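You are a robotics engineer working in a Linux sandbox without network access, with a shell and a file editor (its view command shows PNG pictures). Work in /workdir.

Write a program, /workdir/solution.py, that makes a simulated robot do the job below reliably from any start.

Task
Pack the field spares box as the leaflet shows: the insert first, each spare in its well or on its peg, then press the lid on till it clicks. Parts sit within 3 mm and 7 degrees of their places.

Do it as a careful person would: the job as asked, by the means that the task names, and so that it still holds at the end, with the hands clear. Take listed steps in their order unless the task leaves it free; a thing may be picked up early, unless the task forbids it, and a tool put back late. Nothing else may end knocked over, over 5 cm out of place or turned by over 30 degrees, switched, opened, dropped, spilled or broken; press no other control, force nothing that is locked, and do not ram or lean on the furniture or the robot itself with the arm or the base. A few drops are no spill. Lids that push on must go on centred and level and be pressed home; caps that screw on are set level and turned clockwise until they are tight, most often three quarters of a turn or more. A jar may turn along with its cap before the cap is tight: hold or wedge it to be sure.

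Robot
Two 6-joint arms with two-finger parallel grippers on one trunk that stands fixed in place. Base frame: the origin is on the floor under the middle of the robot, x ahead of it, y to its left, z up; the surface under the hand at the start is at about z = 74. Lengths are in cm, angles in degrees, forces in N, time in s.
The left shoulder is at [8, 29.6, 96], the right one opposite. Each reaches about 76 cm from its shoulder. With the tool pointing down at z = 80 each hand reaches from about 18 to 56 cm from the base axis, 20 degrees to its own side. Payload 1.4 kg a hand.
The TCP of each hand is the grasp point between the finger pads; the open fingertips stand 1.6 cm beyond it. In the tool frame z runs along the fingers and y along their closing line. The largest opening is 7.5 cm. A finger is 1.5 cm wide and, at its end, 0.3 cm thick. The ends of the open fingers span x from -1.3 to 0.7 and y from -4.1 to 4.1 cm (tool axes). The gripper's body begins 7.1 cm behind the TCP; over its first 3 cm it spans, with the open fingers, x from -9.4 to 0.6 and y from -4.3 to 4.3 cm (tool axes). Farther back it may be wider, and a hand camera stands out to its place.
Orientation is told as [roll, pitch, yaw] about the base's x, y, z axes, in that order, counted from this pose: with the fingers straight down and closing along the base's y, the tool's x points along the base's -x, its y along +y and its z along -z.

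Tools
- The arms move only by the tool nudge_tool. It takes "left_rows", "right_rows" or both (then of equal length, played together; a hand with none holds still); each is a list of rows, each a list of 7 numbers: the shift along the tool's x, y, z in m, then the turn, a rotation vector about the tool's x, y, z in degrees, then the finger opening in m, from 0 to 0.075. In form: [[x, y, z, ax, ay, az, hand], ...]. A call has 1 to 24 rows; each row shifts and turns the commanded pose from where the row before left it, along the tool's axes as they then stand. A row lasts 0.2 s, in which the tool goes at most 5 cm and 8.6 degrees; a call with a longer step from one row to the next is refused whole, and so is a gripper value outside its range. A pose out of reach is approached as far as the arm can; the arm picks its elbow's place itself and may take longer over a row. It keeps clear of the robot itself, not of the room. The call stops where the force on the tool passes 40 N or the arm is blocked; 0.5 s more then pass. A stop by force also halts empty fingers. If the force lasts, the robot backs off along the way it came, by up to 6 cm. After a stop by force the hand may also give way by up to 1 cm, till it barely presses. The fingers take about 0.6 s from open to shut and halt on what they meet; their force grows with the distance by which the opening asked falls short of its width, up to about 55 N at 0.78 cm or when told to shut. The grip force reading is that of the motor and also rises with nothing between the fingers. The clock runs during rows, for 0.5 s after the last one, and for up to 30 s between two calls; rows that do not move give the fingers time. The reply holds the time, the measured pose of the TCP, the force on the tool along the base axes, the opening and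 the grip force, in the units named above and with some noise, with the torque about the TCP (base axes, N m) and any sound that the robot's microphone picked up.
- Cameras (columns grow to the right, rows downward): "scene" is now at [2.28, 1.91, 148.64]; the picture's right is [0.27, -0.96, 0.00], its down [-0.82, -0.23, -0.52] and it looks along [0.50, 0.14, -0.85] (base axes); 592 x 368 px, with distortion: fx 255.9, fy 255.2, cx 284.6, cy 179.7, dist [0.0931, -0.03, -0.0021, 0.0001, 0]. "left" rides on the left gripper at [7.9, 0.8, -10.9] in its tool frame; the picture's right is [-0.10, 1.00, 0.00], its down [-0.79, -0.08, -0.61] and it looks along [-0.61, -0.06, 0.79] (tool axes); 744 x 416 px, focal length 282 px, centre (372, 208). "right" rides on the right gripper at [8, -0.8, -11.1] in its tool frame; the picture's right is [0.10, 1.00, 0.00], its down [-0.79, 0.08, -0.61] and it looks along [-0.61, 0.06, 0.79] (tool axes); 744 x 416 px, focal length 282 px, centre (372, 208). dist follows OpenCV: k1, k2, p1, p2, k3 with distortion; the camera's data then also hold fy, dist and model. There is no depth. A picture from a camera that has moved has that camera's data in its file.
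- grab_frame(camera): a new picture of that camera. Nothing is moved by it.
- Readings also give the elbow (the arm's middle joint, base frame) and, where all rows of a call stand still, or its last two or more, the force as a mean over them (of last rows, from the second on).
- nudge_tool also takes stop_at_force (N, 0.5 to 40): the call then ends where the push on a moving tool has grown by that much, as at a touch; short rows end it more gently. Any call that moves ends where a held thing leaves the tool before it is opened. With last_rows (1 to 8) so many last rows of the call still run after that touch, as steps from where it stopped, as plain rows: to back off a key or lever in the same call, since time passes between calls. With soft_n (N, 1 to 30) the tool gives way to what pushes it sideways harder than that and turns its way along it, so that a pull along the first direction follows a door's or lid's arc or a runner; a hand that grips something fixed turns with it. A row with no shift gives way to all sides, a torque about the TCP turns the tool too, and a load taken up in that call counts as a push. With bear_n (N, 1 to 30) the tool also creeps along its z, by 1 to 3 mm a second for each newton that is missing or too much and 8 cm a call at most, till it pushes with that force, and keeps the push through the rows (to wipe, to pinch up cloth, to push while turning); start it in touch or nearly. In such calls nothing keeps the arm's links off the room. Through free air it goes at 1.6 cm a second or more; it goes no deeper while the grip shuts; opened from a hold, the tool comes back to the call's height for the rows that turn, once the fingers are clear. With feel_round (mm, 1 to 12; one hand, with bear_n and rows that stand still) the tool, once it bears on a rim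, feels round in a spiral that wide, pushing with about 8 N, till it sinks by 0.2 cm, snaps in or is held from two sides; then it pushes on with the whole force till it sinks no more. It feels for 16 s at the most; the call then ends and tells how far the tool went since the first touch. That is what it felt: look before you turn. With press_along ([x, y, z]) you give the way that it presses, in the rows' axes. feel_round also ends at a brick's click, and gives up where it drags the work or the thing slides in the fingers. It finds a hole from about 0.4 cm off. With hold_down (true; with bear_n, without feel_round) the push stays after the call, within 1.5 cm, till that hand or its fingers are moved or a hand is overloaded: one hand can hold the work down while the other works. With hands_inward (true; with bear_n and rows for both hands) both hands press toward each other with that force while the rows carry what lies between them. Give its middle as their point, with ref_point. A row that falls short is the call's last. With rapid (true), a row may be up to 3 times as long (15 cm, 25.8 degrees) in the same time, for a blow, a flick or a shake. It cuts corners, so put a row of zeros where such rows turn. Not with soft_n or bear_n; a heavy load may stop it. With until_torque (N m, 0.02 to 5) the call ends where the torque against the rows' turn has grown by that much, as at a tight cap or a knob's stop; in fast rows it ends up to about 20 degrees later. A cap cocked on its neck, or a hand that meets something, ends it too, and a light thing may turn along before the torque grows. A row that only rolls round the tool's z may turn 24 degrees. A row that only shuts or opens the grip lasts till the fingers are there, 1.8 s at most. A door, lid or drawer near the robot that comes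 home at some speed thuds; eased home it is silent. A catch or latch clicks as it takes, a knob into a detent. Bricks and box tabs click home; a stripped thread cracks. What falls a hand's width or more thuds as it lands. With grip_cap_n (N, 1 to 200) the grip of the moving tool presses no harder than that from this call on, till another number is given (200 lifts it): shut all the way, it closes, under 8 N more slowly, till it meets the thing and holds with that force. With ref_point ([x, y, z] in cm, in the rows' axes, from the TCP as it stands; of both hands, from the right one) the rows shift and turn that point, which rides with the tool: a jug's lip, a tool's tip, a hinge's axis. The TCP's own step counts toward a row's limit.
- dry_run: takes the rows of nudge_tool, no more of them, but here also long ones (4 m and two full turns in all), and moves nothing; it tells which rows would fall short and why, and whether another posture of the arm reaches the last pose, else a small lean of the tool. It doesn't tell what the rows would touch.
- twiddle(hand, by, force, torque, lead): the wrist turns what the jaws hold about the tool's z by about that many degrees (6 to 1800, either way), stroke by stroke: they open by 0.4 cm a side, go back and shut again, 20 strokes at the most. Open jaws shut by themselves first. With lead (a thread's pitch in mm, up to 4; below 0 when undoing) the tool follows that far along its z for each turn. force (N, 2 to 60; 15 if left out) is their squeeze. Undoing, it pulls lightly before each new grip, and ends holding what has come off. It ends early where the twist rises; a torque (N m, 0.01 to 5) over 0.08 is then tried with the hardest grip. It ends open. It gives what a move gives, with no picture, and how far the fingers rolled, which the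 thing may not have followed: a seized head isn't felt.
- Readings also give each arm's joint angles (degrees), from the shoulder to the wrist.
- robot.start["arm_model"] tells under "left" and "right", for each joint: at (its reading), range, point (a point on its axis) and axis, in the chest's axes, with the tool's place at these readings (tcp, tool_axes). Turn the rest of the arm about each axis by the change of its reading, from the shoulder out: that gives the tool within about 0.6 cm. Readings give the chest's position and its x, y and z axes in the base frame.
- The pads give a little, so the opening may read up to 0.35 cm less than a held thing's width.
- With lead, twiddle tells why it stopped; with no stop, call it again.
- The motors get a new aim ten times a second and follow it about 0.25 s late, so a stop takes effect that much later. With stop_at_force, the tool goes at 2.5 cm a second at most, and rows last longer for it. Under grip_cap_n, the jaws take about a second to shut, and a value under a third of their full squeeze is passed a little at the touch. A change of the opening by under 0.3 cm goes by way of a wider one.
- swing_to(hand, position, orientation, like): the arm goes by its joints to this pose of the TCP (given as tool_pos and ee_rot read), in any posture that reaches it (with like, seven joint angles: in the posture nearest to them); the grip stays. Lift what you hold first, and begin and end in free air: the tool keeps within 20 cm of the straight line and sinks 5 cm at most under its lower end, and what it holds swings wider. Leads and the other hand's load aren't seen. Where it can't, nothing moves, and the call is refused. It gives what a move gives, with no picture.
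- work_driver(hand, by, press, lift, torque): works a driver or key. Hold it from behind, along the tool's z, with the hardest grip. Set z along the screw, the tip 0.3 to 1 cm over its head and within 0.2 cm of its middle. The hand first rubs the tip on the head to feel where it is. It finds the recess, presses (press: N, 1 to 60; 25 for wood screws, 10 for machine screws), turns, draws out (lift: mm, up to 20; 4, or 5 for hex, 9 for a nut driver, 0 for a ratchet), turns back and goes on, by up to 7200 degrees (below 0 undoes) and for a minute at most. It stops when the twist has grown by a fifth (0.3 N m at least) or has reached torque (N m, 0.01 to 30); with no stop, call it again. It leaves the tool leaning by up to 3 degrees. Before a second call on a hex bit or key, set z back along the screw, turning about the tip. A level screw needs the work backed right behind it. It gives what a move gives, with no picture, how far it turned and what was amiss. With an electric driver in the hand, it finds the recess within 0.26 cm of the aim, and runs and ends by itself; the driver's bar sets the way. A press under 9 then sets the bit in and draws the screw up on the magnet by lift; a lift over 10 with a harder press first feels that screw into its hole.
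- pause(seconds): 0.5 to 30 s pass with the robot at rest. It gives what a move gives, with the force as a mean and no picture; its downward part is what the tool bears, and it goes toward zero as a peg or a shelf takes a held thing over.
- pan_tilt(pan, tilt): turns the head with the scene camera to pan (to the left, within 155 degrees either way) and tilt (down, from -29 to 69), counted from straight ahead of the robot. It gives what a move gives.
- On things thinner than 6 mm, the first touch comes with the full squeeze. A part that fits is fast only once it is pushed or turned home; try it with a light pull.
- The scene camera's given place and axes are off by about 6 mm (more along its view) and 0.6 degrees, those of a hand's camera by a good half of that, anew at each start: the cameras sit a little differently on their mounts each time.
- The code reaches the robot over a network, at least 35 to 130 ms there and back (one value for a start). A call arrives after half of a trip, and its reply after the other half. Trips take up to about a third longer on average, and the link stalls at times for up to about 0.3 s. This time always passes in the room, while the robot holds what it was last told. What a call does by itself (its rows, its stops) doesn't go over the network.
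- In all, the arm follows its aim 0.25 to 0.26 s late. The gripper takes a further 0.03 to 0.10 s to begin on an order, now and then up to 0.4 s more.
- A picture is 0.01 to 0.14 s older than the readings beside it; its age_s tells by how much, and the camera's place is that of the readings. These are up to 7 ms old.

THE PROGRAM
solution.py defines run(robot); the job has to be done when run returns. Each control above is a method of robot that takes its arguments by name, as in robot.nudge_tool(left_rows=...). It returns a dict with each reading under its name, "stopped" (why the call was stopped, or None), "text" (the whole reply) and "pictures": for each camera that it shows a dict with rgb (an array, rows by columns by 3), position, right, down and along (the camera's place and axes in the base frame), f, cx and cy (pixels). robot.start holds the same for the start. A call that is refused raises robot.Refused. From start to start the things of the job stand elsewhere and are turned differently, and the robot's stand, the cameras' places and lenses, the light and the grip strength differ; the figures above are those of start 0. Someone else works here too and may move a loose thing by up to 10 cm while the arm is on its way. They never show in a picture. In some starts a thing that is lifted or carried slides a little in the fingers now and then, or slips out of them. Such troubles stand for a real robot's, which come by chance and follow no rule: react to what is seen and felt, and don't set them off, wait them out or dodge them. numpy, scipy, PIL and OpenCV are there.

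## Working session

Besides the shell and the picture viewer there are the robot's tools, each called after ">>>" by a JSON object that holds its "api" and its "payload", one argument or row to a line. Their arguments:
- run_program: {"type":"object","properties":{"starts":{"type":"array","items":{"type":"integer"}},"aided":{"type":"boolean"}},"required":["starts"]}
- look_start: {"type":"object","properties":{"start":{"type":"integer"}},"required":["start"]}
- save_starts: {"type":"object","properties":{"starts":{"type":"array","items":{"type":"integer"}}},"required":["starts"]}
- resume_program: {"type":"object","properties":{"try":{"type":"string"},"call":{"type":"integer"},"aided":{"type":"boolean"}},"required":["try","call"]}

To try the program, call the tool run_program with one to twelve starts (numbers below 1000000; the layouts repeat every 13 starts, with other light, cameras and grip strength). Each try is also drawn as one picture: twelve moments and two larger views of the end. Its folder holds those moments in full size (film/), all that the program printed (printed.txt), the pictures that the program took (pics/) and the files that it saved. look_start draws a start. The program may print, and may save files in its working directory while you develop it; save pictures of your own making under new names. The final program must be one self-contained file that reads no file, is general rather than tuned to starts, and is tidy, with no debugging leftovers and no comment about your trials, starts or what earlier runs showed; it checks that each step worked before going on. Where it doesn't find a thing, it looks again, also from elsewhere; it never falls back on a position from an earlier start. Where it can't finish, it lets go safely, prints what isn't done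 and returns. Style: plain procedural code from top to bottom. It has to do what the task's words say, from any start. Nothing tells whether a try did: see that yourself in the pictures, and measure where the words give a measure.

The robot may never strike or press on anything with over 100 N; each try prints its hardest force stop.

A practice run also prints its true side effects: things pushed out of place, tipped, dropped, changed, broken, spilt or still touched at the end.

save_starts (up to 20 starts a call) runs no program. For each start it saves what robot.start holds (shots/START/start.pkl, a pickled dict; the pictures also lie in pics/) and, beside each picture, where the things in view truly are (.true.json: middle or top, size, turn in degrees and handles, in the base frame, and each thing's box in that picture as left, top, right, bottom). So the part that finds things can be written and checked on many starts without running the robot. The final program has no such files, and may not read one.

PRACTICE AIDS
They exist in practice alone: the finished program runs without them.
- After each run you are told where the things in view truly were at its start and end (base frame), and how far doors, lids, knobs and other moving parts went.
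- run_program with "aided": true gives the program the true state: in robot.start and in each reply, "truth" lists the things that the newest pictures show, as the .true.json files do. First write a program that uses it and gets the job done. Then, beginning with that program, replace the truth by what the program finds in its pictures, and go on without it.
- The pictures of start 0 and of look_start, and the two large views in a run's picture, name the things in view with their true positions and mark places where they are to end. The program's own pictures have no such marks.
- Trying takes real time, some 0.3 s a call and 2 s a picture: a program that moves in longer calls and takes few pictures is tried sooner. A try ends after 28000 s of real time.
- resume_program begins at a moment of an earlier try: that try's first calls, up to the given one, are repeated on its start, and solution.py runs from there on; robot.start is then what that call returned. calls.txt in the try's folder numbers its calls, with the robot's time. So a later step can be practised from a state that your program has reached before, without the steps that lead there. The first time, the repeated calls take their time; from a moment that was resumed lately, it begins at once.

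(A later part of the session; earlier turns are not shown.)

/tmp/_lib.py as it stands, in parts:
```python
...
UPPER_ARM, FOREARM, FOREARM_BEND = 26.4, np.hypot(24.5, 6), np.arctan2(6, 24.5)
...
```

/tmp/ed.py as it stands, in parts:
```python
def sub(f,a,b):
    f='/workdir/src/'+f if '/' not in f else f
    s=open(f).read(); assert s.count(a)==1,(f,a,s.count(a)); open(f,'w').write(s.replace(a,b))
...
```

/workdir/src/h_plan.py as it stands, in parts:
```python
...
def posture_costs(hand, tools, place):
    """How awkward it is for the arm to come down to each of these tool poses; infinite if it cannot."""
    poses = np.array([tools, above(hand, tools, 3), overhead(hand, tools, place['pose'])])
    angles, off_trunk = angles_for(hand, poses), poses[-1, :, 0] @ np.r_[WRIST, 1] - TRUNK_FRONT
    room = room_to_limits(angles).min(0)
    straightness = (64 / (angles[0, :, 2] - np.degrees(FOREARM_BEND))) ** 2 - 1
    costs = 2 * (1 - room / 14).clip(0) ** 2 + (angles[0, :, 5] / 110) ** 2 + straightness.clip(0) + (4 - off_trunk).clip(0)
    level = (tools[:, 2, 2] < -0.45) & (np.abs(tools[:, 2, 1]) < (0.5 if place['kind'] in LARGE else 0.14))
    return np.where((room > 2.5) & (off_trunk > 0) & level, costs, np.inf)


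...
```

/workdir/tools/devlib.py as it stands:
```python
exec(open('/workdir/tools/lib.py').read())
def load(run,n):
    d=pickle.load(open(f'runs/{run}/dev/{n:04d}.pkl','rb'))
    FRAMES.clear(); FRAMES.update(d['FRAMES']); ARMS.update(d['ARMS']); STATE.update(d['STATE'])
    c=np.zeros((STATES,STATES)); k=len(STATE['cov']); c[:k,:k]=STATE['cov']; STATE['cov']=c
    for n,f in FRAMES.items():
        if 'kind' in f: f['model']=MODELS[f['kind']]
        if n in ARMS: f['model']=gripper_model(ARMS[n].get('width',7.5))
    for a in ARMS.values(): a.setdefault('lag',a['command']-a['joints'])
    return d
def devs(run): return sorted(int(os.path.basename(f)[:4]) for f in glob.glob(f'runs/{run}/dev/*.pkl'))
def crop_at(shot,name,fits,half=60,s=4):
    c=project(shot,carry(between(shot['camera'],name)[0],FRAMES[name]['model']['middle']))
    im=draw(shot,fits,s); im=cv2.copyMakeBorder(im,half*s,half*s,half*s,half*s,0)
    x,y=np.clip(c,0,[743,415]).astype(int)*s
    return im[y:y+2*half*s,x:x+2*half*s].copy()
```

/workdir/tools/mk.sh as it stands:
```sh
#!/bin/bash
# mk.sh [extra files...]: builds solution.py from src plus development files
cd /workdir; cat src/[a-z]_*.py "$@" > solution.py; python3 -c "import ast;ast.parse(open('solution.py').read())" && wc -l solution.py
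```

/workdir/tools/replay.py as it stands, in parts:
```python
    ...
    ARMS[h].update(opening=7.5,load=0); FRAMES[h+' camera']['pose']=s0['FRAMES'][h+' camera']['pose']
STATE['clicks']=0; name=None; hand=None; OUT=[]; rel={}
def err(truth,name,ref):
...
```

```bash
cd /workdir; export OMP_NUM_THREADS=1 OPENBLAS_NUM_THREADS=1; python3 - <<'E'
exec(open('/tmp/ed.py').read())
sub('h_plan.py',"(64 / (angles[0, :, 2] - np.degrees(FOREARM_BEND)))","(62 / (angles[:2, :, 2].mean(0) - np.degrees(FOREARM_BEND)))")
E
(python3 tools/plan_test.py 0 1 2 3 4 5 6 > /tmp/plan_a.txt &  python3 tools/plan_test.py 7 8 9 10 11 12 > /tmp/plan_b.txt; wait); cat /tmp/plan_?.txt; cat /tmp/t14.py;  python3 /tmp/t14.py 027_start15 027_start16 027_start18 027_start19 026_start24 026_start20 | cut -c1-250
```

```text
0 9s 15 14 ins:l16/1 pot:r55/13(38,-0)>l36/7 oil:l42/7 ree:l47/9 pri:r53/6(33,-0)>l16/1 fil:l-8/2 fil:r16/6(33,-5)>l8/3 nut:l8/2 nut:r0/7(28,-5)>l0/4 spr:l24/5 lid:l36/5
1 8s 15 14 ins:l16/3 pot:r42/6(33,20)>l-8/2 oil:r16/7(33,10)>l30/4 ree:l36/8 pri:r24/6(33,15)>l16/3 fil:l36/4 fil:l30/5 nut:l8/3 nut:l55H/24(33,-0)>l0/3 spr:l16/4 lid:l36/7
2 8s 15 14 ins:l16/1 pot:l36/7 oil:r0/5(33,0)>l24/2 ree:l36/8 pri:l16/1 fil:l-8/2 fil:l16/3 nut:r-8/6(33,-5)>l8/2 nut:r51/9(28,0)>l0/3 spr:l53/11(38,0)>l16/4 lid:l36/5
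3 8s 15 14 ins:l8/1 pot:l57/7(28,5)>l-8/2 oil:l30/4 ree:l36/7 pri:r47/5(33,-10)>l16/1 fil:r24/6(33,-5)>l-8/3 fil:r30/6(28,-5)>l0/2 nut:r36/5 nut:r24/7 spr:l16/3 lid:l36/5
4 9s 16 14 ins:l16/4 pot:l36/7 oil:l8/1 ree:l47/9(28,-5)>l0/5 pri:l55/17(38,-5)>l24/2 fil:l-8/2 fil:r59/8(33,-5)>l8/3 nut:l0/2 nut:l30/4 spr:r24/6(33,0)>l0/3 lid:l51/7(28,0)>l0/1
5 9s 16 14 ins:l0/2 pot:l-8/2 oil:l42/4(38,-0)>l8/0 ree:r8/8(28,-5)>l0/5 pri:l30/5 fil:l-8/4 fil:r30/3 nut:r51/8(38,-5)>l16/3 nut:r-8/8(33,-15)>l30/5 spr:l51/8(33,-5)>l0/3 lid:l36/5
6 7s 12 14 ins:l24/3 pot:l-8/5 oil:l36/6 ree:l47/9 pri:l30/10 fil:l36/5 fil:l30/5 nut:l36/5 nut:l8/3 spr:l0/5 lid:l47/11(28,-5)>l16/6
7 8s 15 14 ins:l8/2 pot:r0/5(28,-0)>l-8/2 oil:r36/7(33,5)>l0/3 ree:l36/7 pri:r53/9(38,-0)>l24/3 fil:l59/10(38,-5)>l36/4 fil:l30/5 nut:l8/3 nut:l0/3 spr:l16/5 lid:l36/7
8 8s 15 14 ins:l16/2 pot:l51/14 oil:r8/5(33,-10)>l24/2 ree:r47/11(33,15)>l-8/7 pri:l16/1 fil:l36/8(33,0)>l0/3 fil:r0/6(33,0)>l8/3 nut:l16/4 nut:l30/6 spr:l30/6 lid:l30/4
9 9s 16 14 ins:l8/2 pot:l42/7 oil:r55/7(33,10)>l8/1 ree:r36/8(33,10)>l0/5 pri:r-40/6(33,-15)>l24/2 fil:l-8/2 fil:r53/7(33,-0)>l8/3 nut:l30/5 nut:r53/17(38,-5)>l30/5 spr:l0/5 lid:l36/5
10 7s 14 14 ins:l0/2 pot:r36/7 oil:r24/2 ree:r24/8(33,-0)>l0/5 pri:r16/1 fil:r0/3 fil:l47/7(38,-20)>r8/3 nut:l24/4 nut:l30/5 spr:r51/8(33,0)>l0/3 lid:l30/5
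11 9s 16 14 ins:l0/2 pot:r24/5(28,5)>l-8/1 oil:l42/5(28,-10)>l8/1 ree:r8/8(28,-0)>l0/5 pri:r53/7(38,-5)>l24/2 fil:l59/10(33,-15)>l30/4 fil:l24/4 nut:l36/7 nut:l30/6 spr:r24/7 lid:l36/5
12 5s 12 14 ins:l16/1 pot:l36/7 oil:l24/3 ree:l47/10 pri:l16/1 fil:l-8/3 fil:l8/3 nut:l16/4 nut:l0/4 spr:r53/17(38,-0)>l16/4 lid:l42/6
exec(open('/workdir/tools/devlib.py').read())
import re
rows=[]
for run in sys.argv[1:]:
    name=None; last=None
    for l in open(f'runs/{run}/printed.txt'):
        m=re.match(r'\[(\d+) \d+s\] ===== (.*?) (left|right) (-?\d+) ',l)
        if m: name,h,tilt=m[2],m[3],m[4]; cnt=0
        m=re.match(r'\[(\d+) \d+s\] pushed\s+\[(.*?)\].*F \[(.*?)\]',l)
        if m and name in SPARES:
            cnt+=1
            if cnt>2: continue
            n=int(m[1]); left=float(m[2].split()[2]); d=load(run,n); T=where(h); B=inverse(where('box'))@T
            # exact distance from the fingers' rear faces to the inner rim line
            L,W=BOX['length']/2-BOX['wall'],BOX['width']/2-BOX['wall']
            rim=np.vstack([spread(a,b,0.05) for a,b in zip(rectangle(0,0,2*L,2*W,5.8),np.roll(rectangle(0,0,2*L,2*W,5.8),-1,0))])
            p=carry(inverse(B),rim); F=np.array(FINGER); back=np.interp(-p[:,2],-F[:,0],F[:,1]); th=np.interp(-p[:,2],-F[:,0],F[:,3])
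            y=np.abs(p[:,1])-ARMS[h]['width']/2; ok=(y>-0.05)&(y<th+.05)&(p[:,0]<0)&(p[:,2]>-7)
            if ok.any():
                g=(back-p[:,0])[ok]; i=g.argmin()
                rows.append((g[i],f"{run} {n} {name} t{tilt} gap_x {g[i]:.2f} at z {p[ok][i,2]:.1f} y {y[ok][i]:.2f}/{th[ok][i]:.2f} left {left:.1f} F {m[3]}"))
for g,r in sorted(rows)[:16]: print(r)
027_start18 839 sprocket t8 gap_x 0.52 at z -0.9 y 0.65/0.65 left 4.9 F -1.3, 0.3, 10.0
027_start18 817 sprocket t8 gap_x 0.54 at z -0.9 y 0.69/0.65 left 5.3 F -1.4, 1.3, 8.5
026_start20 396 reel t30 gap_x 0.76 at z -0.7 y 0.64/0.61 left 0.1 F 0.5, -0.2, 3.3
027_start16 877 sprocket t16 gap_x 0.95 at z -1.1 y 0.72/0.67 left 0.0 F -0.9, 0.1, 5.4
027_start18 1187 sprocket t16 gap_x 1.00 at z -1.0 y 0.68/0.66 left 0.1 F -0.2, 0.2, 2.2
027_start16 281 oil t30 gap_x 1.12 at z -0.3 y 0.59/0.55 left 0.3 F 0.2, 0.5, 4.0
027_start15 225 pot t36 gap_x 1.13 at z -0.1 y 0.54/0.52 left 0.2 F -2.7, 0.4, 4.1
026_start24 740 filter 1 t30 gap_x 1.13 at z -0.4 y 0.60/0.57 left -0.5 F -0.3, -0.3, 1.3
027_start18 445 filter 1 t30 gap_x 1.14 at z -0.5 y 0.58/0.58 left 0.3 F -0.9, -0.8, 2.1
026_start20 663 filter 1 t30 gap_x 1.14 at z -0.4 y 0.61/0.57 left -0.1 F -0.3, 1.0, 1.7
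026_start24 681 primer t24 gap_x 1.14 at z -0.9 y 0.69/0.65 left -0.5 F -0.4, 1.1, 2.6
026_start24 1164 nut 2 t30 gap_x 1.23 at z -0.3 y 0.56/0.54 left -0.1 F -0.9, 0.2, 3.8
027_start19 517 filter 1 t36 gap_x 1.26 at z 0.1 y 0.51/0.48 left -0.1 F -2.0, 0.3, 2.1
027_start15 336 oil t24 gap_x 1.27 at z -0.5 y 0.61/0.59 left 0.1 F -0.4, 0.1, 7.0
026_start24 319 oil t30 gap_x 1.35 at z -0.3 y 0.59/0.54 left -0.3 F 0.7, -0.2, 2.1
027_start19 253 oil t30 gap_x 1.44 at z -0.4 y 0.57/0.56 left -0.4 F -2.3, 0.1, 3.4
```

```bash
cd /workdir; sed -i "s/STATE\['clicks'\]=0/STATE['clicked']=False/" tools/replay.py; grep -n "clicks" -r src tools | head; tools/mk.sh tools/dev.py; cp -r src /tmp/src_029
```

```text
src/j_handle.py:256:    """Presses on the middle of the lid, straight down and harder and harder, until it clicks."""
tools/src_v1/g_motion.py:43:    STATE['clicks'] += reply['text'].lower().count('click')
tools/src_v1/g_motion.py:176:    STATE['clicks'] = 0
2029 solution.py
```

>>> {"api": "run_program", "payload": {
  "starts": [21,23,25,28],
  "aided": true
}}

```text
start 21: the program ran to its end; ended at 1099 s after 912 calls; force stops 0; side effects: none; picture: runs/029_start21/film.png
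truly, at the start (base frame, cm): field spares box middle [53.0, 9.2, 76.9], turned -88.0 degrees; moulded insert middle [49.5, 35.0, 76.4], turned -88.0 degrees; starter cord reel middle [67.8, -33.1, 75.5], turned -19.0 degrees; fuel filter middle [64.7, 17.8, 75.8], turned 59.0 degrees; fuel filter middle [35.5, -25.0, 75.8], turned -133.0 degrees; mixing oil shot middle [46.6, -20.6, 76.4], turned 56.0 degrees; gear grease pot middle [66.9, 0.9, 75.6], turned -45.0 degrees; fuel primer middle [37.8, 6.6, 75.5], turned -70.0 degrees; rim sprocket middle [38.7, -15.8, 74.6], turned 56.0 degrees; long cover nut middle [40.1, -7.2, 74.8], turned 75.0 degrees; long cover nut middle [41.6, -3.3, 74.8], turned 15.0 degrees; spares box lid middle [63.4, 35.4, 75.7], turned -88.0 degrees; picking tray middle [54.5, -17.5, 74.6], turned -90.0 degrees
truly, at the end (base frame, cm): field spares box middle [53.0, 8.5, 76.9], turned -87.0 degrees; spares box lid middle [53.1, 8.4, 80.7], turned -86.0 degrees; orange t-shirt middle [53.1, 57.4, 77.6], its own corners (two of the hem, then the upper outer ends) [[45.3, 62.0, 74.6], [62.2, 62.7, 74.7], [58.3, 58.7, 74.6], [50.5, 56.8, 74.5]], the middle of its top edge [61.9, 54.0, 75.7], 18% lying open; red hand towel middle [23.3, 80.7, 76.2], its own corners [[29.4, 93.9, 74.7], [19.2, 94.0, 74.7], [18.3, 67.8, 74.7], [29.3, 67.9, 74.7]], 36% lying open; cloth basket middle [28.5, 80.8, 76.0], turned -180.0 degrees; yellow duster middle [33.3, 80.8, 75.4], its own corners [[38.8, 92.6, 74.5], [28.1, 92.7, 76.0], [27.0, 69.5, 76.0], [38.3, 69.4, 74.5]], 38% lying open; t-shirt basket middle [53.0, 66.2, 77.0], turned -180.0 degrees; lid tray middle [56.5, 35.2, 74.6], turned -88.0 degrees; green t-shirt middle [51.9, 72.9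, 78.1], its own corners (two of the hem, then the upper outer ends) [[62.2, 72.9, 74.6], [48.9, 74.6, 74.6], [49.5, 67.4, 74.5], [55.5, 74.8, 76.4]], the middle of its top edge [59.4, 72.2, 76.3], 16% lying open
mm z0.3 t0, pot 1.4mm z0.3 t0, primer 1.2mm z0.3 t0, sprocket 0.7mm z1.5 t0, nut 1.1mm z1.5 t0, nut 0.9mm z1.5 t0, lid z74.4 t0
[825 1004s] ===== lid left 30 90 cost 3.4 open 7.5 [63.43 34.64 74.42] -> box [52.61  7.75 79.23]
[828 1009s] look left lef:80/0 lid:98/7
[832 1013s] look left lef:70/0 lid:89/3
[834 1015s] look left lef:80/0 lid:99/1
[844 1024s] grasp [ 2.07 -0.53  0.47  0.24  0.08  0.28] true [63.4, 35.4] z74.4 yaw-88.0 tilt0 | est [63.4  34.59 74.43] yaw90.8 tilt0.2
[845 1026s] gripped 5.94 6.0 58.2
[848 1029s] look left lid:98/1
[848 1029s] lifted [ 0.12 -2.22  1.72 -0.19 -0.04  0.37] true [62.9, 35.3] z82.4 yaw-88.0 tilt1 | est [62.91 34.47 82.55] yaw90.8 tilt0.8
[848 1029s] CHECKPOINT held
[851 1034s] look left lid:88/2 fil:74/6 fil:76/2 nut:100/5 nut:79/1
[853 1037s] look left box:108/1 lid:88/0 fil:67/4 fil:68/0 nut:89/1 nut:99/2
[858 1043s] look left box:101/3 lid:87/0 fil:53/5 fil:55/0 nut:99/1
[862 1047s] inched miss 0.35 [ 0.48 -0.57  2.13  0.27  0.21  0.02] lag [ 0.27 -0.67 -0.18 -0.65  0.72  0.26] 
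[863 1047s] look left box:100/4 lid:88/0
[863 1047s] lined miss 0.54 [0.34 0.11 2.02 0.32 0.23 0.06] lag [ 0.27 -0.67 -0.18 -0.65  0.72  0.26] 
[863 1047s] CHECKPOINT hover
[872 1055s] dipped miss 1.63 [-0.05 -0.14 -4.51  0.37  0.5   0.25] lag [ 0.25  2.68 -0.34 -0.09  0.71  0.02] F [-1.9, 1.7, 3.5] 
[872 1055s] release 1.5
[875 1058s] creep -0.01 0.00
[876 1059s] creep -0.03 0.01
[877 1060s] creep -0.09 0.30
[878 1061s] creep 0.04 0.78
[879 1062s] creep 0.04 1.07
[880 1062s] creep 0.04 1.36
[882 1063s] look left lef:80/0 lid:98/2
[882 1063s] rests [-0.02  0.14 -0.29  0.33 -0.19  0.07] true [53.1, 8.4] z79.3 yaw-86.0 tilt0 | est [52.53  7.7  79.2 ] yaw92.7 tilt0.3
[882 1063s] CHECKPOINT done
[885 1067s] look left lef:80/0 lid:109/7
[887 1069s] look left lef:80/0 lid:98/2
[890 1071s] TEXT None ['heard: snap']
[901 1082s] press 6 [2.4, -0.9, 5.5] [-0.    0.1  -0.41] [ 0.08  1.73  0.97  1.56  0.11 -0.17]
[902 1083s] press 9 [3.0, -1.1, 6.7] [-0.02  0.07 -0.42] [-0.03  2.84  1.55  2.45  0.07 -0.22]
[903 1084s] press 12 [2.6, -1.0, 8.7] [-0.09  0.02 -0.43] [-0.08  3.97  2.1   3.24  0.07 -0.25]
[904 1085s] press 15 [1.8, -0.4, 12.1] [-0.11  0.08 -0.43] [ 0.07  5.04  2.79  3.9   0.14 -0.21]
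[905 1086s] press 18 [1.1, -1.3, 13.3] [-0.18  0.15 -0.47] [ 0.05  6.06  3.44  4.53  0.12 -0.24]
[906 1088s] press 21 [0.1, 0.1, 16.8] [-0.18  0.18 -0.5 ] [ 0.05  7.16  4.    5.41  0.19 -0.2 ]
[909 1091s] look left lef:80/0 lid:109/4
The lid has clicked home.

start 23: the program ran to its end; ended at 989 s after 823 calls; force stops 0; side effects: none; picture: runs/029_start23/film.png
truly, at the start (base frame, cm): field spares box middle [38.2, 10.2, 76.9], turned 176.0 degrees; moulded insert middle [50.7, 35.8, 76.4], turned -90.0 degrees; starter cord reel middle [51.2, -3.5, 75.5], turned -175.0 degrees; fuel filter middle [40.6, -7.3, 75.8], turned -149.0 degrees; fuel filter middle [64.2, 9.1, 75.8], turned -131.0 degrees; mixing oil shot middle [52.1, -34.7, 76.0], turned 62.0 degrees; gear grease pot middle [55.0, -18.7, 76.0], turned -157.0 degrees; fuel primer middle [42.1, -32.4, 75.5], turned -125.0 degrees; rim sprocket middle [61.9, 4.0, 74.6], turned -12.0 degrees; long cover nut middle [56.0, 18.3, 74.8], turned 165.0 degrees; long cover nut middle [57.6, 9.6, 74.8], turned 170.0 degrees; spares box lid middle [64.6, 35.9, 75.7], turned -90.0 degrees; picking tray middle [54.5, -17.5, 74.6], turned -90.0 degrees; lid tray middle [57.7, 35.9, 74.6], turned -90.0 degrees
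truly, at the end (base frame, cm): field spares box middle [38.3, 10.0, 76.9], turned 176.0 degrees; spares box lid middle [38.3, 10.0, 80.6], turned 176.0 degrees; orange t-shirt middle [53.1, 57.4, 77.6], its own corners (two of the hem, then the upper outer ends) [[45.3, 62.0, 74.6], [62.2, 62.7, 74.7], [58.3, 58.7, 74.6], [50.5, 56.8, 74.5]], the middle of its top edge [62.0, 53.9, 75.7], 18% lying open; red hand towel middle [23.4, 80.7, 76.2], its own corners [[29.5, 93.9, 74.7], [19.3, 94.0, 74.7], [18.4, 67.8, 74.7], [29.3, 67.8, 74.7]], 36% lying open; cloth basket middle [28.5, 80.8, 76.0], turned -180.0 degrees; yellow duster middle [33.3, 80.8, 75.4], its own corners [[38.9, 92.6, 74.5], [28.2, 92.6, 76.0], [27.0, 69.5, 76.0], [38.4, 69.3, 74.5]], 38% lying open; t-shirt basket middle [53.0, 66.2, 77.0], turned 180.0 degrees; green t-shirt middle [52.0, 72.9, 78.1], its own corners (two of the hem, then the upper outer ends) [[62.2, 72.9, 74.6], [49.0, 74.6, 74.6], [49.5, 67.3, 74.5], [55.6, 74.8, 76.4]], the middle of its top edge [59.5, 72.2, 76.3], 16% lying open; lid tray middle [57.7, 35.9, 74.6], turned -90.0 degrees
897s] look left lef:80/0 lid:89/20
[749 908s] look left lef:80/0 lid:99/8
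[755 913s] grasp [-0.93  0.28  0.   -0.09  0.24  0.1 ] true [64.6, 35.9] z74.4 yaw-90.0 tilt0 | est [64.89 36.04 74.39] yaw90.7 tilt0.1
[756 914s] gripped 5.92 6.0 60.0
[759 918s] look left lid:98/2
[759 918s] lifted [-0.12  0.09 -0.96 -0.01  0.13  0.09] true [64.4, 35.9] z81.8 yaw-90.0 tilt1 | est [64.92 35.98 82.03] yaw90.5 tilt0.8
[759 918s] CHECKPOINT held
[762 923s] look left lid:89/1 ree:89/1 oil:99/1
[764 926s] look left lid:88/0
[767 930s] look left box:100/6 lid:89/0
[772 935s] inched miss 0.67 [ 2.41 -0.86  4.3  -0.01  0.06  0.02] lag [ 0.39 -0.07 -0.72  0.18 -0.86 -0.3 ] 
[773 935s] look left box:101/3 lid:89/0
[773 935s] lined miss 0.88 [ 2.74 -0.69  4.56 -0.03 -0.06 -0.03] lag [ 0.39 -0.07 -0.72  0.18 -0.86 -0.3 ] 
[776 938s] inched miss 0.39 [ 1.98 -0.87  4.11 -0.01  0.05 -0.1 ] lag [ 0.34 -0.09 -0.04  0.15 -0.84 -0.29] 
[777 938s] look left box:90/1 lid:89/0
[777 938s] lined miss 0.41 [ 2.08 -0.74  4.14 -0.02  0.04 -0.08] lag [ 0.34 -0.09 -0.04  0.15 -0.84 -0.29] 
[777 938s] CHECKPOINT hover
[788 947s] dipped miss 2.33 [-0.22 -0.48 -4.46  0.34  0.88 -0.51] lag [ 0.26  2.51  0.03  0.36 -0.81  0.13] F [-3.3, 2.6, 5.9] 
[788 947s] release 1.5
[791 950s] creep 0.03 0.02
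[792 951s] creep 0.05 -0.00
[793 952s] creep 0.12 0.16
[794 953s] creep -0.04 0.62
[796 954s] look left lef:80/0 lid:99/3
[796 954s] rests [ 0.07  0.06  1.1  -0.28 -0.   -0.17] true [38.3, 10.0] z79.3 yaw176.0 tilt0 | est [38.63 10.07 79.3 ] yaw-4.1 tilt0.2
[796 954s] CHECKPOINT done
[799 959s] look left lef:70/0 lid:105/2
[801 961s] look left lef:70/0 lid:105/3
[810 970s] press 6 [0.2, 0.1, 6.9] [ 0.13 -0.06 -0.46] [-0.07  1.33  0.81 -0.54 -0.    0.25]
[811 971s] press 9 [1.2, -0.1, 6.4] [ 0.14 -0.04 -0.47] [ 0.07  2.07  1.29 -0.71  0.11  0.18]
[812 972s] press 12 [0.9, 0.4, 8.8] [ 0.06 -0.16 -0.49] [-0.26  2.85  1.76 -0.89 -0.08  0.16]
[813 973s] press 15 [0.2, 0.0, 9.9] [ 0.11 -0.08 -0.5 ] [ 0.14  3.66  2.22 -1.08  0.04  0.17]
[814 974s] press 18 [0.5, -0.4, 15.5] [ 0.06 -0.1  -0.55] [-0.07  4.42  2.62 -1.21  0.03  0.19]
[815 976s] press 21 [-0.2, 0.9, 18.0] [ 0.08 -0.07 -0.55] [ 0.03  5.23  3.16 -1.47  0.04  0.18]
[816 976s] TEXT None ['heard: snap']
[816 977s] press 24 [0.9, 0.2, 20.8] [ 0.06 -0.06 -0.66] [-0.02  5.91  3.57 -1.55  0.05  0.18]
[817 978s] press 27 [-1.1, 0.5, 25.1] [ 0.   -0.15 -0.68] [-0.15  6.75  4.13 -1.91  0.06  0.18]
[820 981s] look left lef:70/0 lid:105/5
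The lid has clicked home.

start 25: the program ran to its end; ended at 909 s after 837 calls; force stops 0; side effects: none; picture: runs/029_start25/film.png
truly, at the start (base frame, cm): field spares box middle [54.4, 26.1, 76.9], turned -89.0 degrees; moulded insert middle [50.4, 51.1, 76.4], turned -90.0 degrees; starter cord reel middle [67.2, 13.0, 75.5], turned 113.0 degrees; fuel filter middle [42.6, 27.5, 75.8], turned -111.0 degrees; fuel filter middle [42.4, 33.9, 75.8], turned -152.0 degrees; mixing oil shot middle [51.0, -1.6, 76.4], turned 178.0 degrees; gear grease pot middle [58.6, 5.7, 76.0], turned -126.0 degrees; fuel primer middle [45.2, 4.6, 75.9], turned 176.0 degrees; rim sprocket middle [70.8, -4.1, 74.6], turned 147.0 degrees; long cover nut middle [41.8, 1.0, 74.8], turned -82.0 degrees; long cover nut middle [36.7, 16.5, 74.8], turned 177.0 degrees; spares box lid middle [64.3, 51.1, 75.7], turned -90.0 degrees
truly, at the end (base frame, cm): field spares box middle [54.4, 26.3, 76.9], turned -89.0 degrees; spares box lid middle [54.5, 26.3, 80.7], turned -89.0 degrees; lid tray middle [57.4, 51.1, 74.6], turned -90.0 degrees; orange t-shirt middle [53.1, 72.4, 77.6], its own corners (two of the hem, then the upper outer ends) [[45.3, 77.0, 74.6], [62.2, 77.7, 74.7], [58.3, 73.7, 74.6], [50.5, 71.8, 74.5]], the middle of its top edge [61.9, 69.0, 75.7], 18% lying open
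9/1
[752 819s] CONTENTS box z74.0 t0, insert z74.4 t0, reel 1.7mm z0.3 t0, filter 0.8mm z0.3 t0, filter 0.6mm z0.3 t0, oil 0.7mm z0.3 t0, pot 1.1mm z0.3 t0, primer 0.3mm z0.3 t0, sprocket 0.2mm z1.5 t0, nut 0.3mm z1.5 t0, nut 0.6mm z1.5 t0, lid z74.4 t0
[752 819s] ===== lid left 42 90 cost 7.4 open 7.5 [63.54 52.04 74.4 ] -> box [53.79 27.09 79.21]
[755 824s] look left lef:90/0 lid:98/2
[757 826s] look left lef:90/0 lid:89/20
[759 828s] look left lef:90/0 lid:89/19
[769 837s] grasp [ 0.92 -0.8   1.54  0.04 -0.1   0.01] true [64.3, 51.1] z74.4 yaw-90.0 tilt0 | est [63.55 52.05 74.39] yaw91.1 tilt0.1
[770 838s] gripped 5.93 6.0 57.1
[773 841s] look left lid:99/0
[773 841s] lifted [ 0.04 -0.29  1.9   0.11  0.12 -0.36] true [63.8, 50.9] z81.6 yaw-90.0 tilt1 | est [63.49 51.91 81.92] yaw90.6 tilt1.1
[773 841s] CHECKPOINT held
[776 847s] look left lid:98/0 ins:89/3 pot:94/3
[778 850s] look left lid:98/0 ins:97/13 pot:93/2
[785 858s] look left box:80/9 lid:97/0
[793 864s] inched miss 0.42 [ 1.46 -0.52  4.25 -0.12 -0.04  0.13] lag [ 0.17 -1.15 -1.01 -1.27  0.48  0.12] 
[794 864s] look left box:80/2 lid:98/1
[794 864s] lined miss 0.76 [ 0.86 -0.47  4.38 -0.17  0.04  0.16] lag [ 0.17 -1.15 -1.01 -1.27  0.48  0.12] 
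[794 864s] CHECKPOINT hover
[805 874s] dipped miss 3.59 [ 1.74 -0.37 -4.96 -0.04  0.54  0.09] lag [ 0.18  2.51 -0.7  -0.59  0.46  0.19] F [-6.5, 0.1, 5.5] 
[805 874s] release 1.5
[807 875s] TEXT None ['heard: snap']
[808 877s] creep -0.06 -0.01
[809 878s] creep -0.01 -0.00
[810 878s] creep -0.02 0.27
[811 879s] creep 0.01 0.74
[812 880s] creep -0.04 1.13
[814 881s] look left lef:80/0 lid:95/3
[814 881s] rests [ 0.02 -0.25  0.73  0.36 -0.06 -0.11] true [54.5, 26.3] z79.3 yaw-89.0 tilt0 | est [53.97 27.1  79.28] yaw91.8 tilt0.2
[814 881s] CHECKPOINT done
[817 886s] look left lef:70/0 lid:108/4
[819 888s] look left lef:70/0 lid:99/7
[827 895s] press 6 [-2.2, -0.1, 5.4] [ 0.04 -0.09 -0.48] [-0.02  1.99  0.46  0.8  -0.08  0.13]
[828 896s] press 9 [-1.4, -0.3, 6.3] [ 0.01 -0.13 -0.47] [-0.07  2.91  1.24  1.08 -0.17  0.04]
[829 898s] press 12 [-3.3, 0.5, 9.1] [ 0.01 -0.1  -0.47] [ 0.01  3.85  1.9   1.39 -0.22  0.08]
[830 899s] press 15 [-1.6, 1.1, 12.2] [-0.03 -0.14 -0.46] [-0.07  4.98  2.29  1.77 -0.27  0.13]
[831 900s] press 18 [-4.4, 0.8, 14.8] [-0.04 -0.06 -0.45] [ 0.06  5.87  3.07  1.96 -0.34  0.07]
[832 901s] press 21 [0.2, 0.6, 18.0] [-0.11 -0.09 -0.44] [-0.07  7.09  3.26  2.49 -0.39  0.12]
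[835 904s] look left lef:70/0 lid:96/1
The lid has clicked home.

start 28: the program ran to its end; ended at 1036 s after 895 calls; force stops 0; side effects: none; picture: runs/029_start28/film.png
truly, at the start (base frame, cm): field spares box middle [52.3, 19.5, 76.9], turned -94.0 degrees; moulded insert middle [49.4, 44.8, 76.4], turned -86.0 degrees; starter cord reel middle [64.8, 23.1, 75.5], turned 13.0 degrees; fuel filter middle [38.3, 17.9, 75.8], turned -135.0 degrees; fuel filter middle [42.2, 18.8, 75.8], turned -38.0 degrees; mixing oil shot middle [43.7, -22.5, 76.0], turned -19.0 degrees; gear grease pot middle [39.0, -10.1, 75.6], turned -13.0 degrees; fuel primer middle [41.7, 24.8, 75.5], turned -148.0 degrees; rim sprocket middle [68.7, 9.6, 74.6], turned -173.0 degrees; long cover nut middle [55.4, -20.1, 74.8], turned 83.0 degrees; long cover nut middle [69.8, -11.8, 74.8], turned -168.0 degrees; spares box lid middle [63.3, 45.8, 75.7], turned -86.0 degrees; picking tray middle [54.5, -7.5, 74.6], turned -90.0 degrees; lid tray middle [56.4, 45.3, 74.6], turned -86.0 degrees
truly, at the end (base frame, cm): field spares box middle [52.3, 19.4, 76.9], turned -94.0 degrees; spares box lid middle [52.3, 19.4, 80.6], turned -94.0 degrees; lid tray middle [56.4, 45.3, 74.6], turned -86.0 degrees; orange t-shirt middle [53.1, 67.4, 77.6], its own corners (two of the hem, then the upper outer ends) [[45.3, 72.0, 74.6], [62.2, 72.7, 74.7], [58.3, 68.7, 74.6], [50.5, 66.8, 74.5]], the middle of its top edge [61.9, 64.0, 75.7], 18% lying open
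s] look left lef:90/0 lid:96/6
[803 940s] look left lef:80/0 lid:87/8
[806 942s] look left lef:90/0 lid:87/10
[806 942s] grasp [-0.79 -0.4   0.02 -0.08 -0.23  0.08] true [63.3, 45.8] z74.4 yaw-86.0 tilt0 | est [63.59 45.38 74.38] yaw93.4 tilt0.3
[807 945s] gripped 5.92 6.0 58.2
[811 949s] look left lid:97/1
[811 949s] lifted [ 0.11  0.46 -0.72  0.16  0.33 -0.22] true [61.9, 45.3] z81.4 yaw-86.0 tilt4 | est [62.45 44.99 82.04] yaw93.2 tilt3.7
[811 949s] CHECKPOINT held
[814 955s] look left lid:97/1 nut:100/3 nut:97/8
[816 958s] look left lid:97/0 ins:99/0 nut:99/1 nut:108/1
[829 970s] look left box:90/1 lid:97/0 nut:109/3
[834 975s] inched miss 2.28 [ 2.38  1.71  5.56 -0.08 -0.21  0.23] lag [-0.07 -0.23 -0.89 -0.91 -0.37 -0.21] 
[835 975s] look left box:90/5 lid:97/0
[835 975s] lined miss 1.98 [ 1.63  1.46  5.69 -0.11 -0.1   0.17] lag [-0.07 -0.23 -0.89 -0.91 -0.37 -0.21] 
[846 984s] inched miss 0.55 [ 1.51 -0.86  5.6  -0.   -0.18 -0.11] lag [ 0.3  -0.13 -0.8  -0.89  0.66 -0.19] 
[847 984s] look left box:100/5 lid:97/0
[847 984s] lined miss 0.41 [ 1.53 -0.2   5.47 -0.01 -0.12  0.04] lag [ 0.3  -0.13 -0.8  -0.89  0.66 -0.19] 
[847 984s] CHECKPOINT hover
[858 994s] dipped miss 2.65 [ 0.75  1.32 -4.8   0.28  0.66  0.11] lag [ 0.43  2.7  -0.69 -0.41  0.62 -0.13] F [-4.4, 2.1, 4.7] 
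[858 994s] release 1.5
[861 997s] creep 0.04 0.01
[862 998s] creep -0.02 -0.12
[863 999s] creep -0.07 0.08
[864 1000s] creep -0.13 0.54
[866 1001s] look left lef:90/0 lid:87/2
[866 1001s] rests [ 0.1  -0.08  0.89  0.39 -0.01 -0.01] true [52.3, 19.4] z79.3 yaw-94.0 tilt0 | est [52.38 19.25 79.29] yaw85.4 tilt0.2
[866 1001s] CHECKPOINT done
[869 1005s] look left lef:60/0 lid:99/7
[873 1009s] look left lef:70/0 lid:98/3
[884 1020s] press 6 [-0.1, -0.9, 6.3] [-0.44  0.01 -0.45] [-0.01  1.8   1.03  0.16 -0.02  0.1 ]
[885 1021s] press 9 [-0.2, 0.3, 7.7] [-0.45  0.01 -0.44] [ 0.03  2.74  1.64  0.18 -0.14  0.05]
[886 1022s] press 12 [-1.5, 0.9, 9.6] [-0.47  0.03 -0.44] [ 0.03  3.78  2.04  0.35 -0.21  0.1 ]
[887 1023s] press 15 [-0.9, -0.5, 11.8] [-0.48  0.07 -0.44] [ 0.06  4.77  2.56  0.44 -0.31  0.13]
[888 1025s] press 18 [0.1, -0.1, 15.2] [-0.52  0.07 -0.44] [ 0.01  5.74  3.14  0.44 -0.35  0.2 ]
[889 1025s] TEXT None ['heard: snap']
[889 1026s] press 21 [-2.3, 1.8, 20.4] [-0.59  0.   -0.55] [-0.11  6.58  3.65  0.54 -0.57  0.17]
[890 1027s] press 24 [-1.0, -0.3, 22.3] [-0.63 -0.05 -0.56] [-0.04  7.68  4.16  0.53 -0.58  0.21]
[893 1030s] look left lef:60/0 lid:99/2
The lid has clicked home.
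```

```bash
cd /workdir; export OMP_NUM_THREADS=1 OPENBLAS_NUM_THREADS=1; python3 tools/sum.py 029_start21 029_start23 029_start25 029_start28 | cut -c1-170; grep -h CONTENTS runs/029*/printed.txt | cut -c1-260; cat /tmp/t11.py
```

```text
## 029_start21
  34 insert l16 c1.5 (50,34)>box w3.35 calls 75 L3 D2 
 109 pot l47 c13.0 (66,-0)>ins w3.49 calls 56 L1 D1 
 165 oil r0 c5.3 (46,-21)>Non w2.45 calls 46  
 211 oil l24 c2.3 (33,-5)>ins w2.46 calls 67 L1 D1 
 278 reel r47 c10.9 (67,-34)>Non w4.1 calls 58  
 336 reel l0 c6.8 (33,21)>ins calls 24  !! it is not where it was | FOUNDreel 1.32 true
 360 reel l36 c7.8 (37,26)>ins w4.12 calls 63 L1 D1 
 423 primer l16 c1.1 (37,6)>ins w2.09 calls 60 L1 D1 
 483 filter 1 r0 c7.6 (35,-26)>Non w1.39 calls 49  
 532 filter 1 l0 c4.7 (33,0)>ins w1.39 calls 66 L2 D1 
 598 filter 2 l36 c5.8 (64,17)>ins w1.39 calls 51 L1 D1 
 649 nut 1 l16 c3.9 (41,-4)>ins w1.6 calls 50 L1 D1 
 699 nut 2 l36 c6.6 (39,-8)>ins w1.6 calls 66 L1 D1 
 765 sprocket l30 c5.9 (38,-16)>ins w3.15 calls 60 L1 D1 
 825 lid l30 c3.4 (63,35)>box w5.94 calls 84 L1 D1 ['heard: snap'] | The lid has clicked home.
## 029_start23
  25 insert l0 c1.7 (51,36)>box w0.96 calls 64 L1 D1 
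  89 pot r36 c6.3 (56,-19)>ins w3.47 calls 76 L1 D1 
 165 oil r24 c2.3 (53,-35)>ins w2.48 calls 61 L2 D1 
 226 reel r30 c7.4 (52,-4)>ins w4.09 calls 52 L1 D1 
 278 primer r16 c1.2 (43,-32)>ins w2.08 calls 50 L1 D1 
 328 filter 1 l-8 c3.6 (41,-7)>ins w1.4 calls 66 L1 D1 
 394 filter 2 l47 c6.7 (64,9)>Non w1.4 calls 48  
 442 filter 2 r8 c2.3 (38,-20)>ins w1.4 calls 55 L1 D1 
 497 nut 1 l30 c5.6 (58,10)>ins w1.61 calls 55 L1 D1 
 552 nut 2 l36 c5.6 (56,18)>ins w1.61 calls 55 L1 D1 
 607 sprocket r53 c7.9 (62,4)>Non w3.16 calls 54  
 661 sprocket l8 c3.0 (38,0)>ins w3.19 calls 71 L3 D1 
 732 lid l36 c5.0 (65,36)>box w5.92 calls 88 L2 D1 ['heard: snap'] | The lid has clicked home.
## 029_start25
  23 insert l16 c1.7 (50,52)>box w3.35 calls 60 L1 D1 
  83 pot l42 c7.3 (59,7)>ins w3.48 calls 51 L1 D1 
 134 oil l30 c3.1 (51,-1)>ins w2.47 calls 75 L2 D1 
 209 reel l47 c12.4 (67,14)>ins w4.11 calls 95 L2 D1 
 304 primer l16 c1.0 (45,5)>ins w2.08 calls 59 L1 D1 
 363 filter 1 l8 c5.2 (42,28)>ins w1.38 calls 87 L3 D1 
 450 filter 2 l8 c2.5 (42,35)>ins w1.38 calls 69 L1 D1 
 519 nut 1 l16 c2.5 (36,17)>ins w1.61 calls 49 L1 D1 
 568 nut 2 l16 c6.8 (42,2)>ins w1.74 calls 59 L1 D1 
 627 sprocket r53 c18.2 (71,-3)>Non w3.17 calls 55  
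 682 sprocket l24 c5.1 (38,0)>ins w3.17 calls 70 L2 D1 
 752 lid l42 c7.4 (64,52)>box w5.93 calls 83 L1 D1 ['heard: snap'] | The lid has clicked home.
## 029_start28
  24 insert l16 c0.8 (50,44)>box w3.34 calls 65 L2 D1 
  89 pot l36 c7.3 (39,-10)>ins w3.49 calls 61 L1 D1 
 150 oil r0 c4.9 (43,-23)>Non w2.44 calls 45  
 195 oil l24 c1.9 (33,-5)>ins w2.46 calls 78 L3 D1 
 273 reel l42 c8.6 (65,23)>ins w4.09 calls 55 L1 D1 
 328 primer l16 c0.8 (42,25)>ins w2.08 calls 55 L1 D1 
 383 filter 1 l16 c3.4 (42,19)>ins w1.38 calls 58 L1 D1 
 441 filter 2 l8 c2.4 (38,18)>ins w1.38 calls 60 L1 D1 
 501 nut 1 r51 c7.8 (69,-12)>Non w1.57 calls 53  
 554 nut 1 l8 c2.4 (34,-4)>ins w1.6 calls 59 L2 D1 
 613 nut 2 r24 c8.6 (55,-21)>Non w1.6 calls 48  
 661 nut 2 l0 c4.4 (33,0)>ins w1.6 calls 51 L1 D1 
 712 sprocket l55 c25.2 (69,9)>ins w3.19 calls 86 L2 D1 
 798 lid l36 c5.5 (64,45)>box w5.92 calls 95 L2 D1 ['heard: snap'] | The lid has clicked home.
[825 1004s] CONTENTS box z74.0 t0, insert z74.4 t0, reel 0.4mm z0.3 t0, filter 1.8mm z0.3 t0, filter 1.2mm z0.3 t0, oil 0.2mm z0.3 t0, pot 1.4mm z0.3 t0, primer 1.2mm z0.3 t0, sprocket 0.7mm z1.5 t0, nut 1.1mm z1.5 t0, nut 0.9mm z1.5 t0, lid z74.4 t0
[732 888s] CONTENTS box z74.0 t0, insert z74.4 t0, reel 0.2mm z0.3 t0, filter 1.1mm z0.3 t0, filter 0.4mm z0.3 t0, oil 0.9mm z0.3 t0, pot 0.2mm z0.3 t0, primer 0.6mm z0.3 t0, sprocket 1.3mm z1.5 t0, nut 0.9mm z1.5 t0, nut 0.6mm z1.5 t0, lid z74.4 t0
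[752 819s] CONTENTS box z74.0 t0, insert z74.4 t0, reel 1.7mm z0.3 t0, filter 0.8mm z0.3 t0, filter 0.6mm z0.3 t0, oil 0.7mm z0.3 t0, pot 1.1mm z0.3 t0, primer 0.3mm z0.3 t0, sprocket 0.2mm z1.5 t0, nut 0.3mm z1.5 t0, nut 0.6mm z1.5 t0, lid z74.4 t0
[798 932s] CONTENTS box z74.0 t0, insert z74.4 t0, reel 1.0mm z0.3 t0, filter 0.8mm z0.3 t0, filter 0.4mm z0.3 t0, oil 1.0mm z0.3 t0, pot 1.1mm z0.3 t0, primer 0.8mm z0.3 t0, sprocket 1.1mm z1.5 t0, nut 1.5mm z1.5 t0, nut 0.6mm z1.5 t0, lid z74.4 t0
exec(open('/workdir/tools/devlib.py').read())
run,h,a,b=sys.argv[1],sys.argv[2],int(sys.argv[3]),int(sys.argv[4])
log=pickle.load(open(f'runs/{run}/calls.pkl','rb')); L={e[0]:e for e in log}
d=load(run,min(n for n in devs(run) if n>=b))
for k in range(a,b+1):
    if L[k][1]=='grab_frame': continue
    note_joints(h,read_joints(L[k][3],h)); T=where(h); q=link_angles(h)
    print(k,carry(T,PAD).round(2),'tilt',round(np.degrees(np.arccos(-T[2,2])),1),'cam z',carry(T,np.array([8,.8*SIDE[h],-11]))[2].round(2),'q',q.round(1),'lag',(L[k][4][h]-q).round(1),L[k][3][h+'_wrist_force'])
    if k in (364,370,380):
        sp=hand_points(h,ARMS[h]['opening']); z=carry(T,sp[:,:3])[:,2]-sp[:,3]; o=np.argsort(z)[:4]; print('   LOW',T[2,:3].round(2),[(sp[i,:3].round(1).tolist(),z[i].round(2)) for i in o], 'corner',carry(T,np.array([[-9.4,4.3,-7.1],[-9.4,-4.3,-7.1]]))[:,2])
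```

```bash
cd /workdir; export OMP_NUM_THREADS=1 OPENBLAS_NUM_THREADS=1; python3 - <<'E'
import pickle,numpy as np
np.set_printoptions(precision=2,suppress=True,linewidth=200)
for run,a,b in (('029_start21',883,903),('029_start25',800,812),('027_start15',980,992)):
    print(run)
    for r in pickle.load(open(f'runs/{run}/calls.pkl','rb')):
        if a<=r[0]<=b and 'left_tool_pos' in r[3]:
            R=r[3]; t=[t for t in R.get('truth') or [] if t['name']=='spares box lid']
            print(r[0],r[1],len(r[2].get('left_rows',[])),R['left_tool_pos'],R['left_wrist_force'],R['left_grip_width'],R['left_gripper_force'],R.get('heard') or '')
E
```

```text
029_start21
883 nudge_tool 8 [53.37, 8.15, 88.04] [-6.0, 2.4, -0.8] 0.31 0.1 
884 swing_to 0 [53.11, 8.22, 87.99] [-5.0, 1.9, -1.4] 0.31 0.1 
886 nudge_tool 4 [53.28, 7.94, 85.4] [0.8, -0.1, 1.9] 0.31 0.1 
888 nudge_tool 2 [53.43, 7.93, 84.35] [1.6, 0.0, 2.0] 0.31 0.0 
889 nudge_tool 1 [53.34, 7.95, 84.14] [1.2, 0.1, 0.9] 0.31 0.1 
890 nudge_tool 1 [53.16, 7.98, 84.27] [5.8, -2.7, 0.6] 0.31 0.0 snap
891 nudge_tool 1 [53.29, 7.94, 84.7] [1.0, 0.2, -1.4] 0.31 0.0 
892 nudge_tool 1 [53.36, 7.92, 84.71] [-1.7, 0.4, 0.8] 0.31 0.0 
893 nudge_tool 1 [53.36, 7.91, 84.69] [0.3, 0.9, 0.5] 0.31 0.2 
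894 nudge_tool 1 [53.33, 7.9, 84.57] [-4.2, 1.1, -0.5] 0.31 0.2 
895 nudge_tool 1 [53.26, 7.97, 84.07] [-4.1, 2.5, -0.8] 0.31 0.0 
896 nudge_tool 1 [53.26, 7.94, 83.97] [-5.9, 1.9, 0.4] 0.31 0.0 
897 nudge_tool 1 [53.29, 7.92, 83.98] [-2.0, 0.9, 1.1] 0.31 0.1 
898 nudge_tool 1 [53.28, 7.91, 83.95] [-2.6, 1.4, 2.4] 0.31 0.1 
899 nudge_tool 1 [53.29, 7.94, 83.92] [-5.6, 3.0, 3.8] 0.31 0.1 
900 nudge_tool 1 [53.3, 7.94, 83.92] [-1.7, 1.4, 3.8] 0.31 0.0 
901 nudge_tool 3 [53.32, 8.06, 83.96] [2.4, -0.9, 5.5] 0.31 0.1 
902 nudge_tool 3 [53.3, 8.08, 83.88] [3.0, -1.1, 6.7] 0.31 0.0 
903 nudge_tool 3 [53.22, 8.05, 83.8] [2.6, -1.0, 8.7] 0.31 0.1 
029_start25
800 nudge_tool 1 [53.83, 26.21, 81.03] [-1.8, 0.0, 1.0] 5.93 56.7 
801 nudge_tool 1 [53.85, 26.2, 81.01] [-3.4, -0.2, 0.4] 5.93 57.2 
802 nudge_tool 1 [53.89, 26.16, 80.99] [-5.7, 0.0, 2.3] 5.93 57.0 
803 nudge_tool 1 [53.9, 26.16, 80.97] [-4.9, 0.4, 4.1] 5.93 57.2 
804 nudge_tool 1 [53.92, 26.14, 80.95] [-5.7, 1.8, 4.1] 5.93 57.2 
805 nudge_tool 1 [53.98, 26.15, 80.89] [-6.5, 0.1, 5.5] 5.93 56.4 
806 nudge_tool 3 [54.01, 26.23, 80.93] [-3.3, 0.2, 1.5] 5.93 57.2 
807 nudge_tool 2 [54.02, 26.24, 80.94] [-1.0, 0.3, -0.4] 7.49 0.1 snap
808 nudge_tool 1 [53.99, 26.07, 80.96] [1.6, 0.3, -1.3] 7.49 0.1 
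809 nudge_tool 1 [54.08, 26.3, 81.22] [3.2, -1.3, -0.3] 7.49 0.0 
810 nudge_tool 1 [54.21, 26.29, 81.68] [2.5, -1.1, 0.1] 7.49 0.0 
811 nudge_tool 1 [54.11, 26.32, 82.04] [3.9, -0.7, -1.7] 7.49 0.0 
812 nudge_tool 1 [54.09, 26.29, 82.56] [2.6, 0.0, -0.9] 7.49 0.1 
027_start15
980 nudge_tool 1 [51.64, 19.7, 81.78] [-2.1, 0.4, 0.1] 5.93 57.7 
981 nudge_tool 1 [51.65, 19.74, 81.76] [-2.4, 0.0, 0.6] 5.93 58.3 
982 nudge_tool 1 [51.71, 19.73, 81.45] [-3.5, 0.4, 0.5] 5.93 58.2 
983 nudge_tool 1 [51.72, 19.73, 81.44] [-3.5, 0.7, 1.6] 5.93 57.8 
984 nudge_tool 1 [51.72, 19.72, 81.43] [-2.5, 1.7, 2.3] 5.93 58.2 
985 nudge_tool 1 [51.76, 19.71, 81.4] [-5.9, 1.7, 3.7] 5.93 57.8 
986 nudge_tool 1 [51.76, 19.71, 81.4] [-4.8, 1.6, 4.1] 5.93 58.2 
987 nudge_tool 3 [51.78, 19.6, 81.44] [-1.0, 0.8, 1.4] 5.93 57.8 
988 nudge_tool 2 [51.75, 19.53, 81.44] [-0.3, 0.3, -0.3] 7.5 0.0 snap
989 nudge_tool 1 [51.78, 19.68, 81.47] [3.8, -1.0, -1.6] 7.5 0.0 
990 nudge_tool 1 [51.69, 19.74, 81.96] [3.5, -2.0, -1.5] 7.5 0.0 
991 nudge_tool 1 [51.76, 19.75, 82.13] [4.1, -0.9, -1.0] 7.5 0.1 
992 nudge_tool 1 [51.88, 19.72, 82.59] [3.1, -1.1, -0.8] 7.5 0.1 
```

```bash
cd /workdir; ls tools; cat tools/ex28.py 2>/dev/null || cat ex28.py; ls runs/029_start25 runs/029_start21 | grep cp_ | tail -50 | tr '\n' ' '; grep -n "hover\|done" runs/027_start15/printed.txt | tail -4; ls runs/027_start15/cp_9*
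```

```text
G.json
an5.py
ba.py
ba_ins.py
calib.py
calib_data.py
calls.py
creep.py
dev.py
devlib.py
edge.py
errfit.py
errfit2.py
exlib.py
find_test.py
kin.py
kin0.py
layouts.pkl
lib.py
mk.sh
ov.py
plan_test.py
rect.py
replay.py
sheet.py
src_v1
sum.py
track.py
def tl():
    T={t['name']:t for t in DEV['truth']}; return [(k[:6],T[k]['centre'],T[k]['foot_top_z'],T[k]['tilt']) for k in('spares box lid','field spares box') if k in T]
def main(robot):
    restore(pickle.load(open('/workdir/runs/027_start15/cp_994_done.pkl','rb'))); STATE['reply']=dict(STATE['reply']); look(robot,'left')
    plan=STATE['plan']; hand='left'; ARMS[hand]['opening']=7.5
    for h in (3,0,0):
        look(robot,hand); goal=above(hand,where('lid')@plan['pick'],h); glide(robot,hand,goal); settle(robot,hand,goal,0.15)
    grip(robot,hand,0,200); say('gripped',ARMS[hand]['width'],tl())
    z0=where(hand)[2,3]
    for load in range(1,16,1):
        bear(robot,hand,load); say('pull',load,STATE['reply']['left_wrist_force'],round(where(hand)[2,3]-z0,2),tl())
        if where(hand)[2,3]-z0>1.2: break
    look(robot,hand)
    bear(robot,hand,0); glide(robot,hand,goal,0.4,free=False); say('down',tl())
    for load in range(3,30,3):
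        bear(robot,hand,-load); say('push',load,STATE['reply']['left_wrist_force'],round(where(hand)[2,3]-z0,2),tl())
    bear(robot,hand,0); grip(robot,hand,7.5); say('open',tl())
cp_649_done.pkl cp_661_held.pkl cp_679_hover.pkl cp_699_done.pkl cp_714_held.pkl cp_744_hover.pkl cp_765_done.pkl cp_781_held.pkl cp_804_hover.pkl cp_822_done.pkl cp_848_held.pkl cp_85_hover.pkl cp_863_hover.pkl cp_882_done.pkl cp_100_held.pkl cp_112_hover.pkl cp_134_done.pkl cp_152_held.pkl cp_186_hover.pkl cp_209_done.pkl cp_23_surveyed.pkl cp_244_held.pkl cp_282_hover.pkl cp_304_done.pkl cp_325_held.pkl cp_346_hover.pkl cp_363_done.pkl cp_385_held.pkl cp_425_hover.pkl cp_43_held.pkl cp_450_done.pkl cp_465_held.pkl cp_493_hover.pkl cp_519_done.pkl cp_533_held.pkl cp_546_hover.pkl cp_568_done.pkl cp_582_held.pkl cp_604_hover.pkl cp_627_done.pkl cp_62_hover.pkl cp_654_held.pkl cp_682_done.pkl cp_704_held.pkl cp_724_hover.pkl cp_749_done.pkl cp_773_held.pkl cp_794_hover.pkl cp_814_done.pkl cp_83_done.pkl 420:[912 1032s] CHECKPOINT hover
432:[934 1052s] CHECKPOINT done
453:[976 1099s] CHECKPOINT hover
463:[994 1116s] CHECKPOINT done
runs/027_start15/cp_912_hover.pkl
runs/027_start15/cp_934_done.pkl
runs/027_start15/cp_956_held.pkl
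runs/027_start15/cp_976_hover.pkl
runs/027_start15/cp_97_hover.pkl
runs/027_start15/cp_994_done.pkl
```

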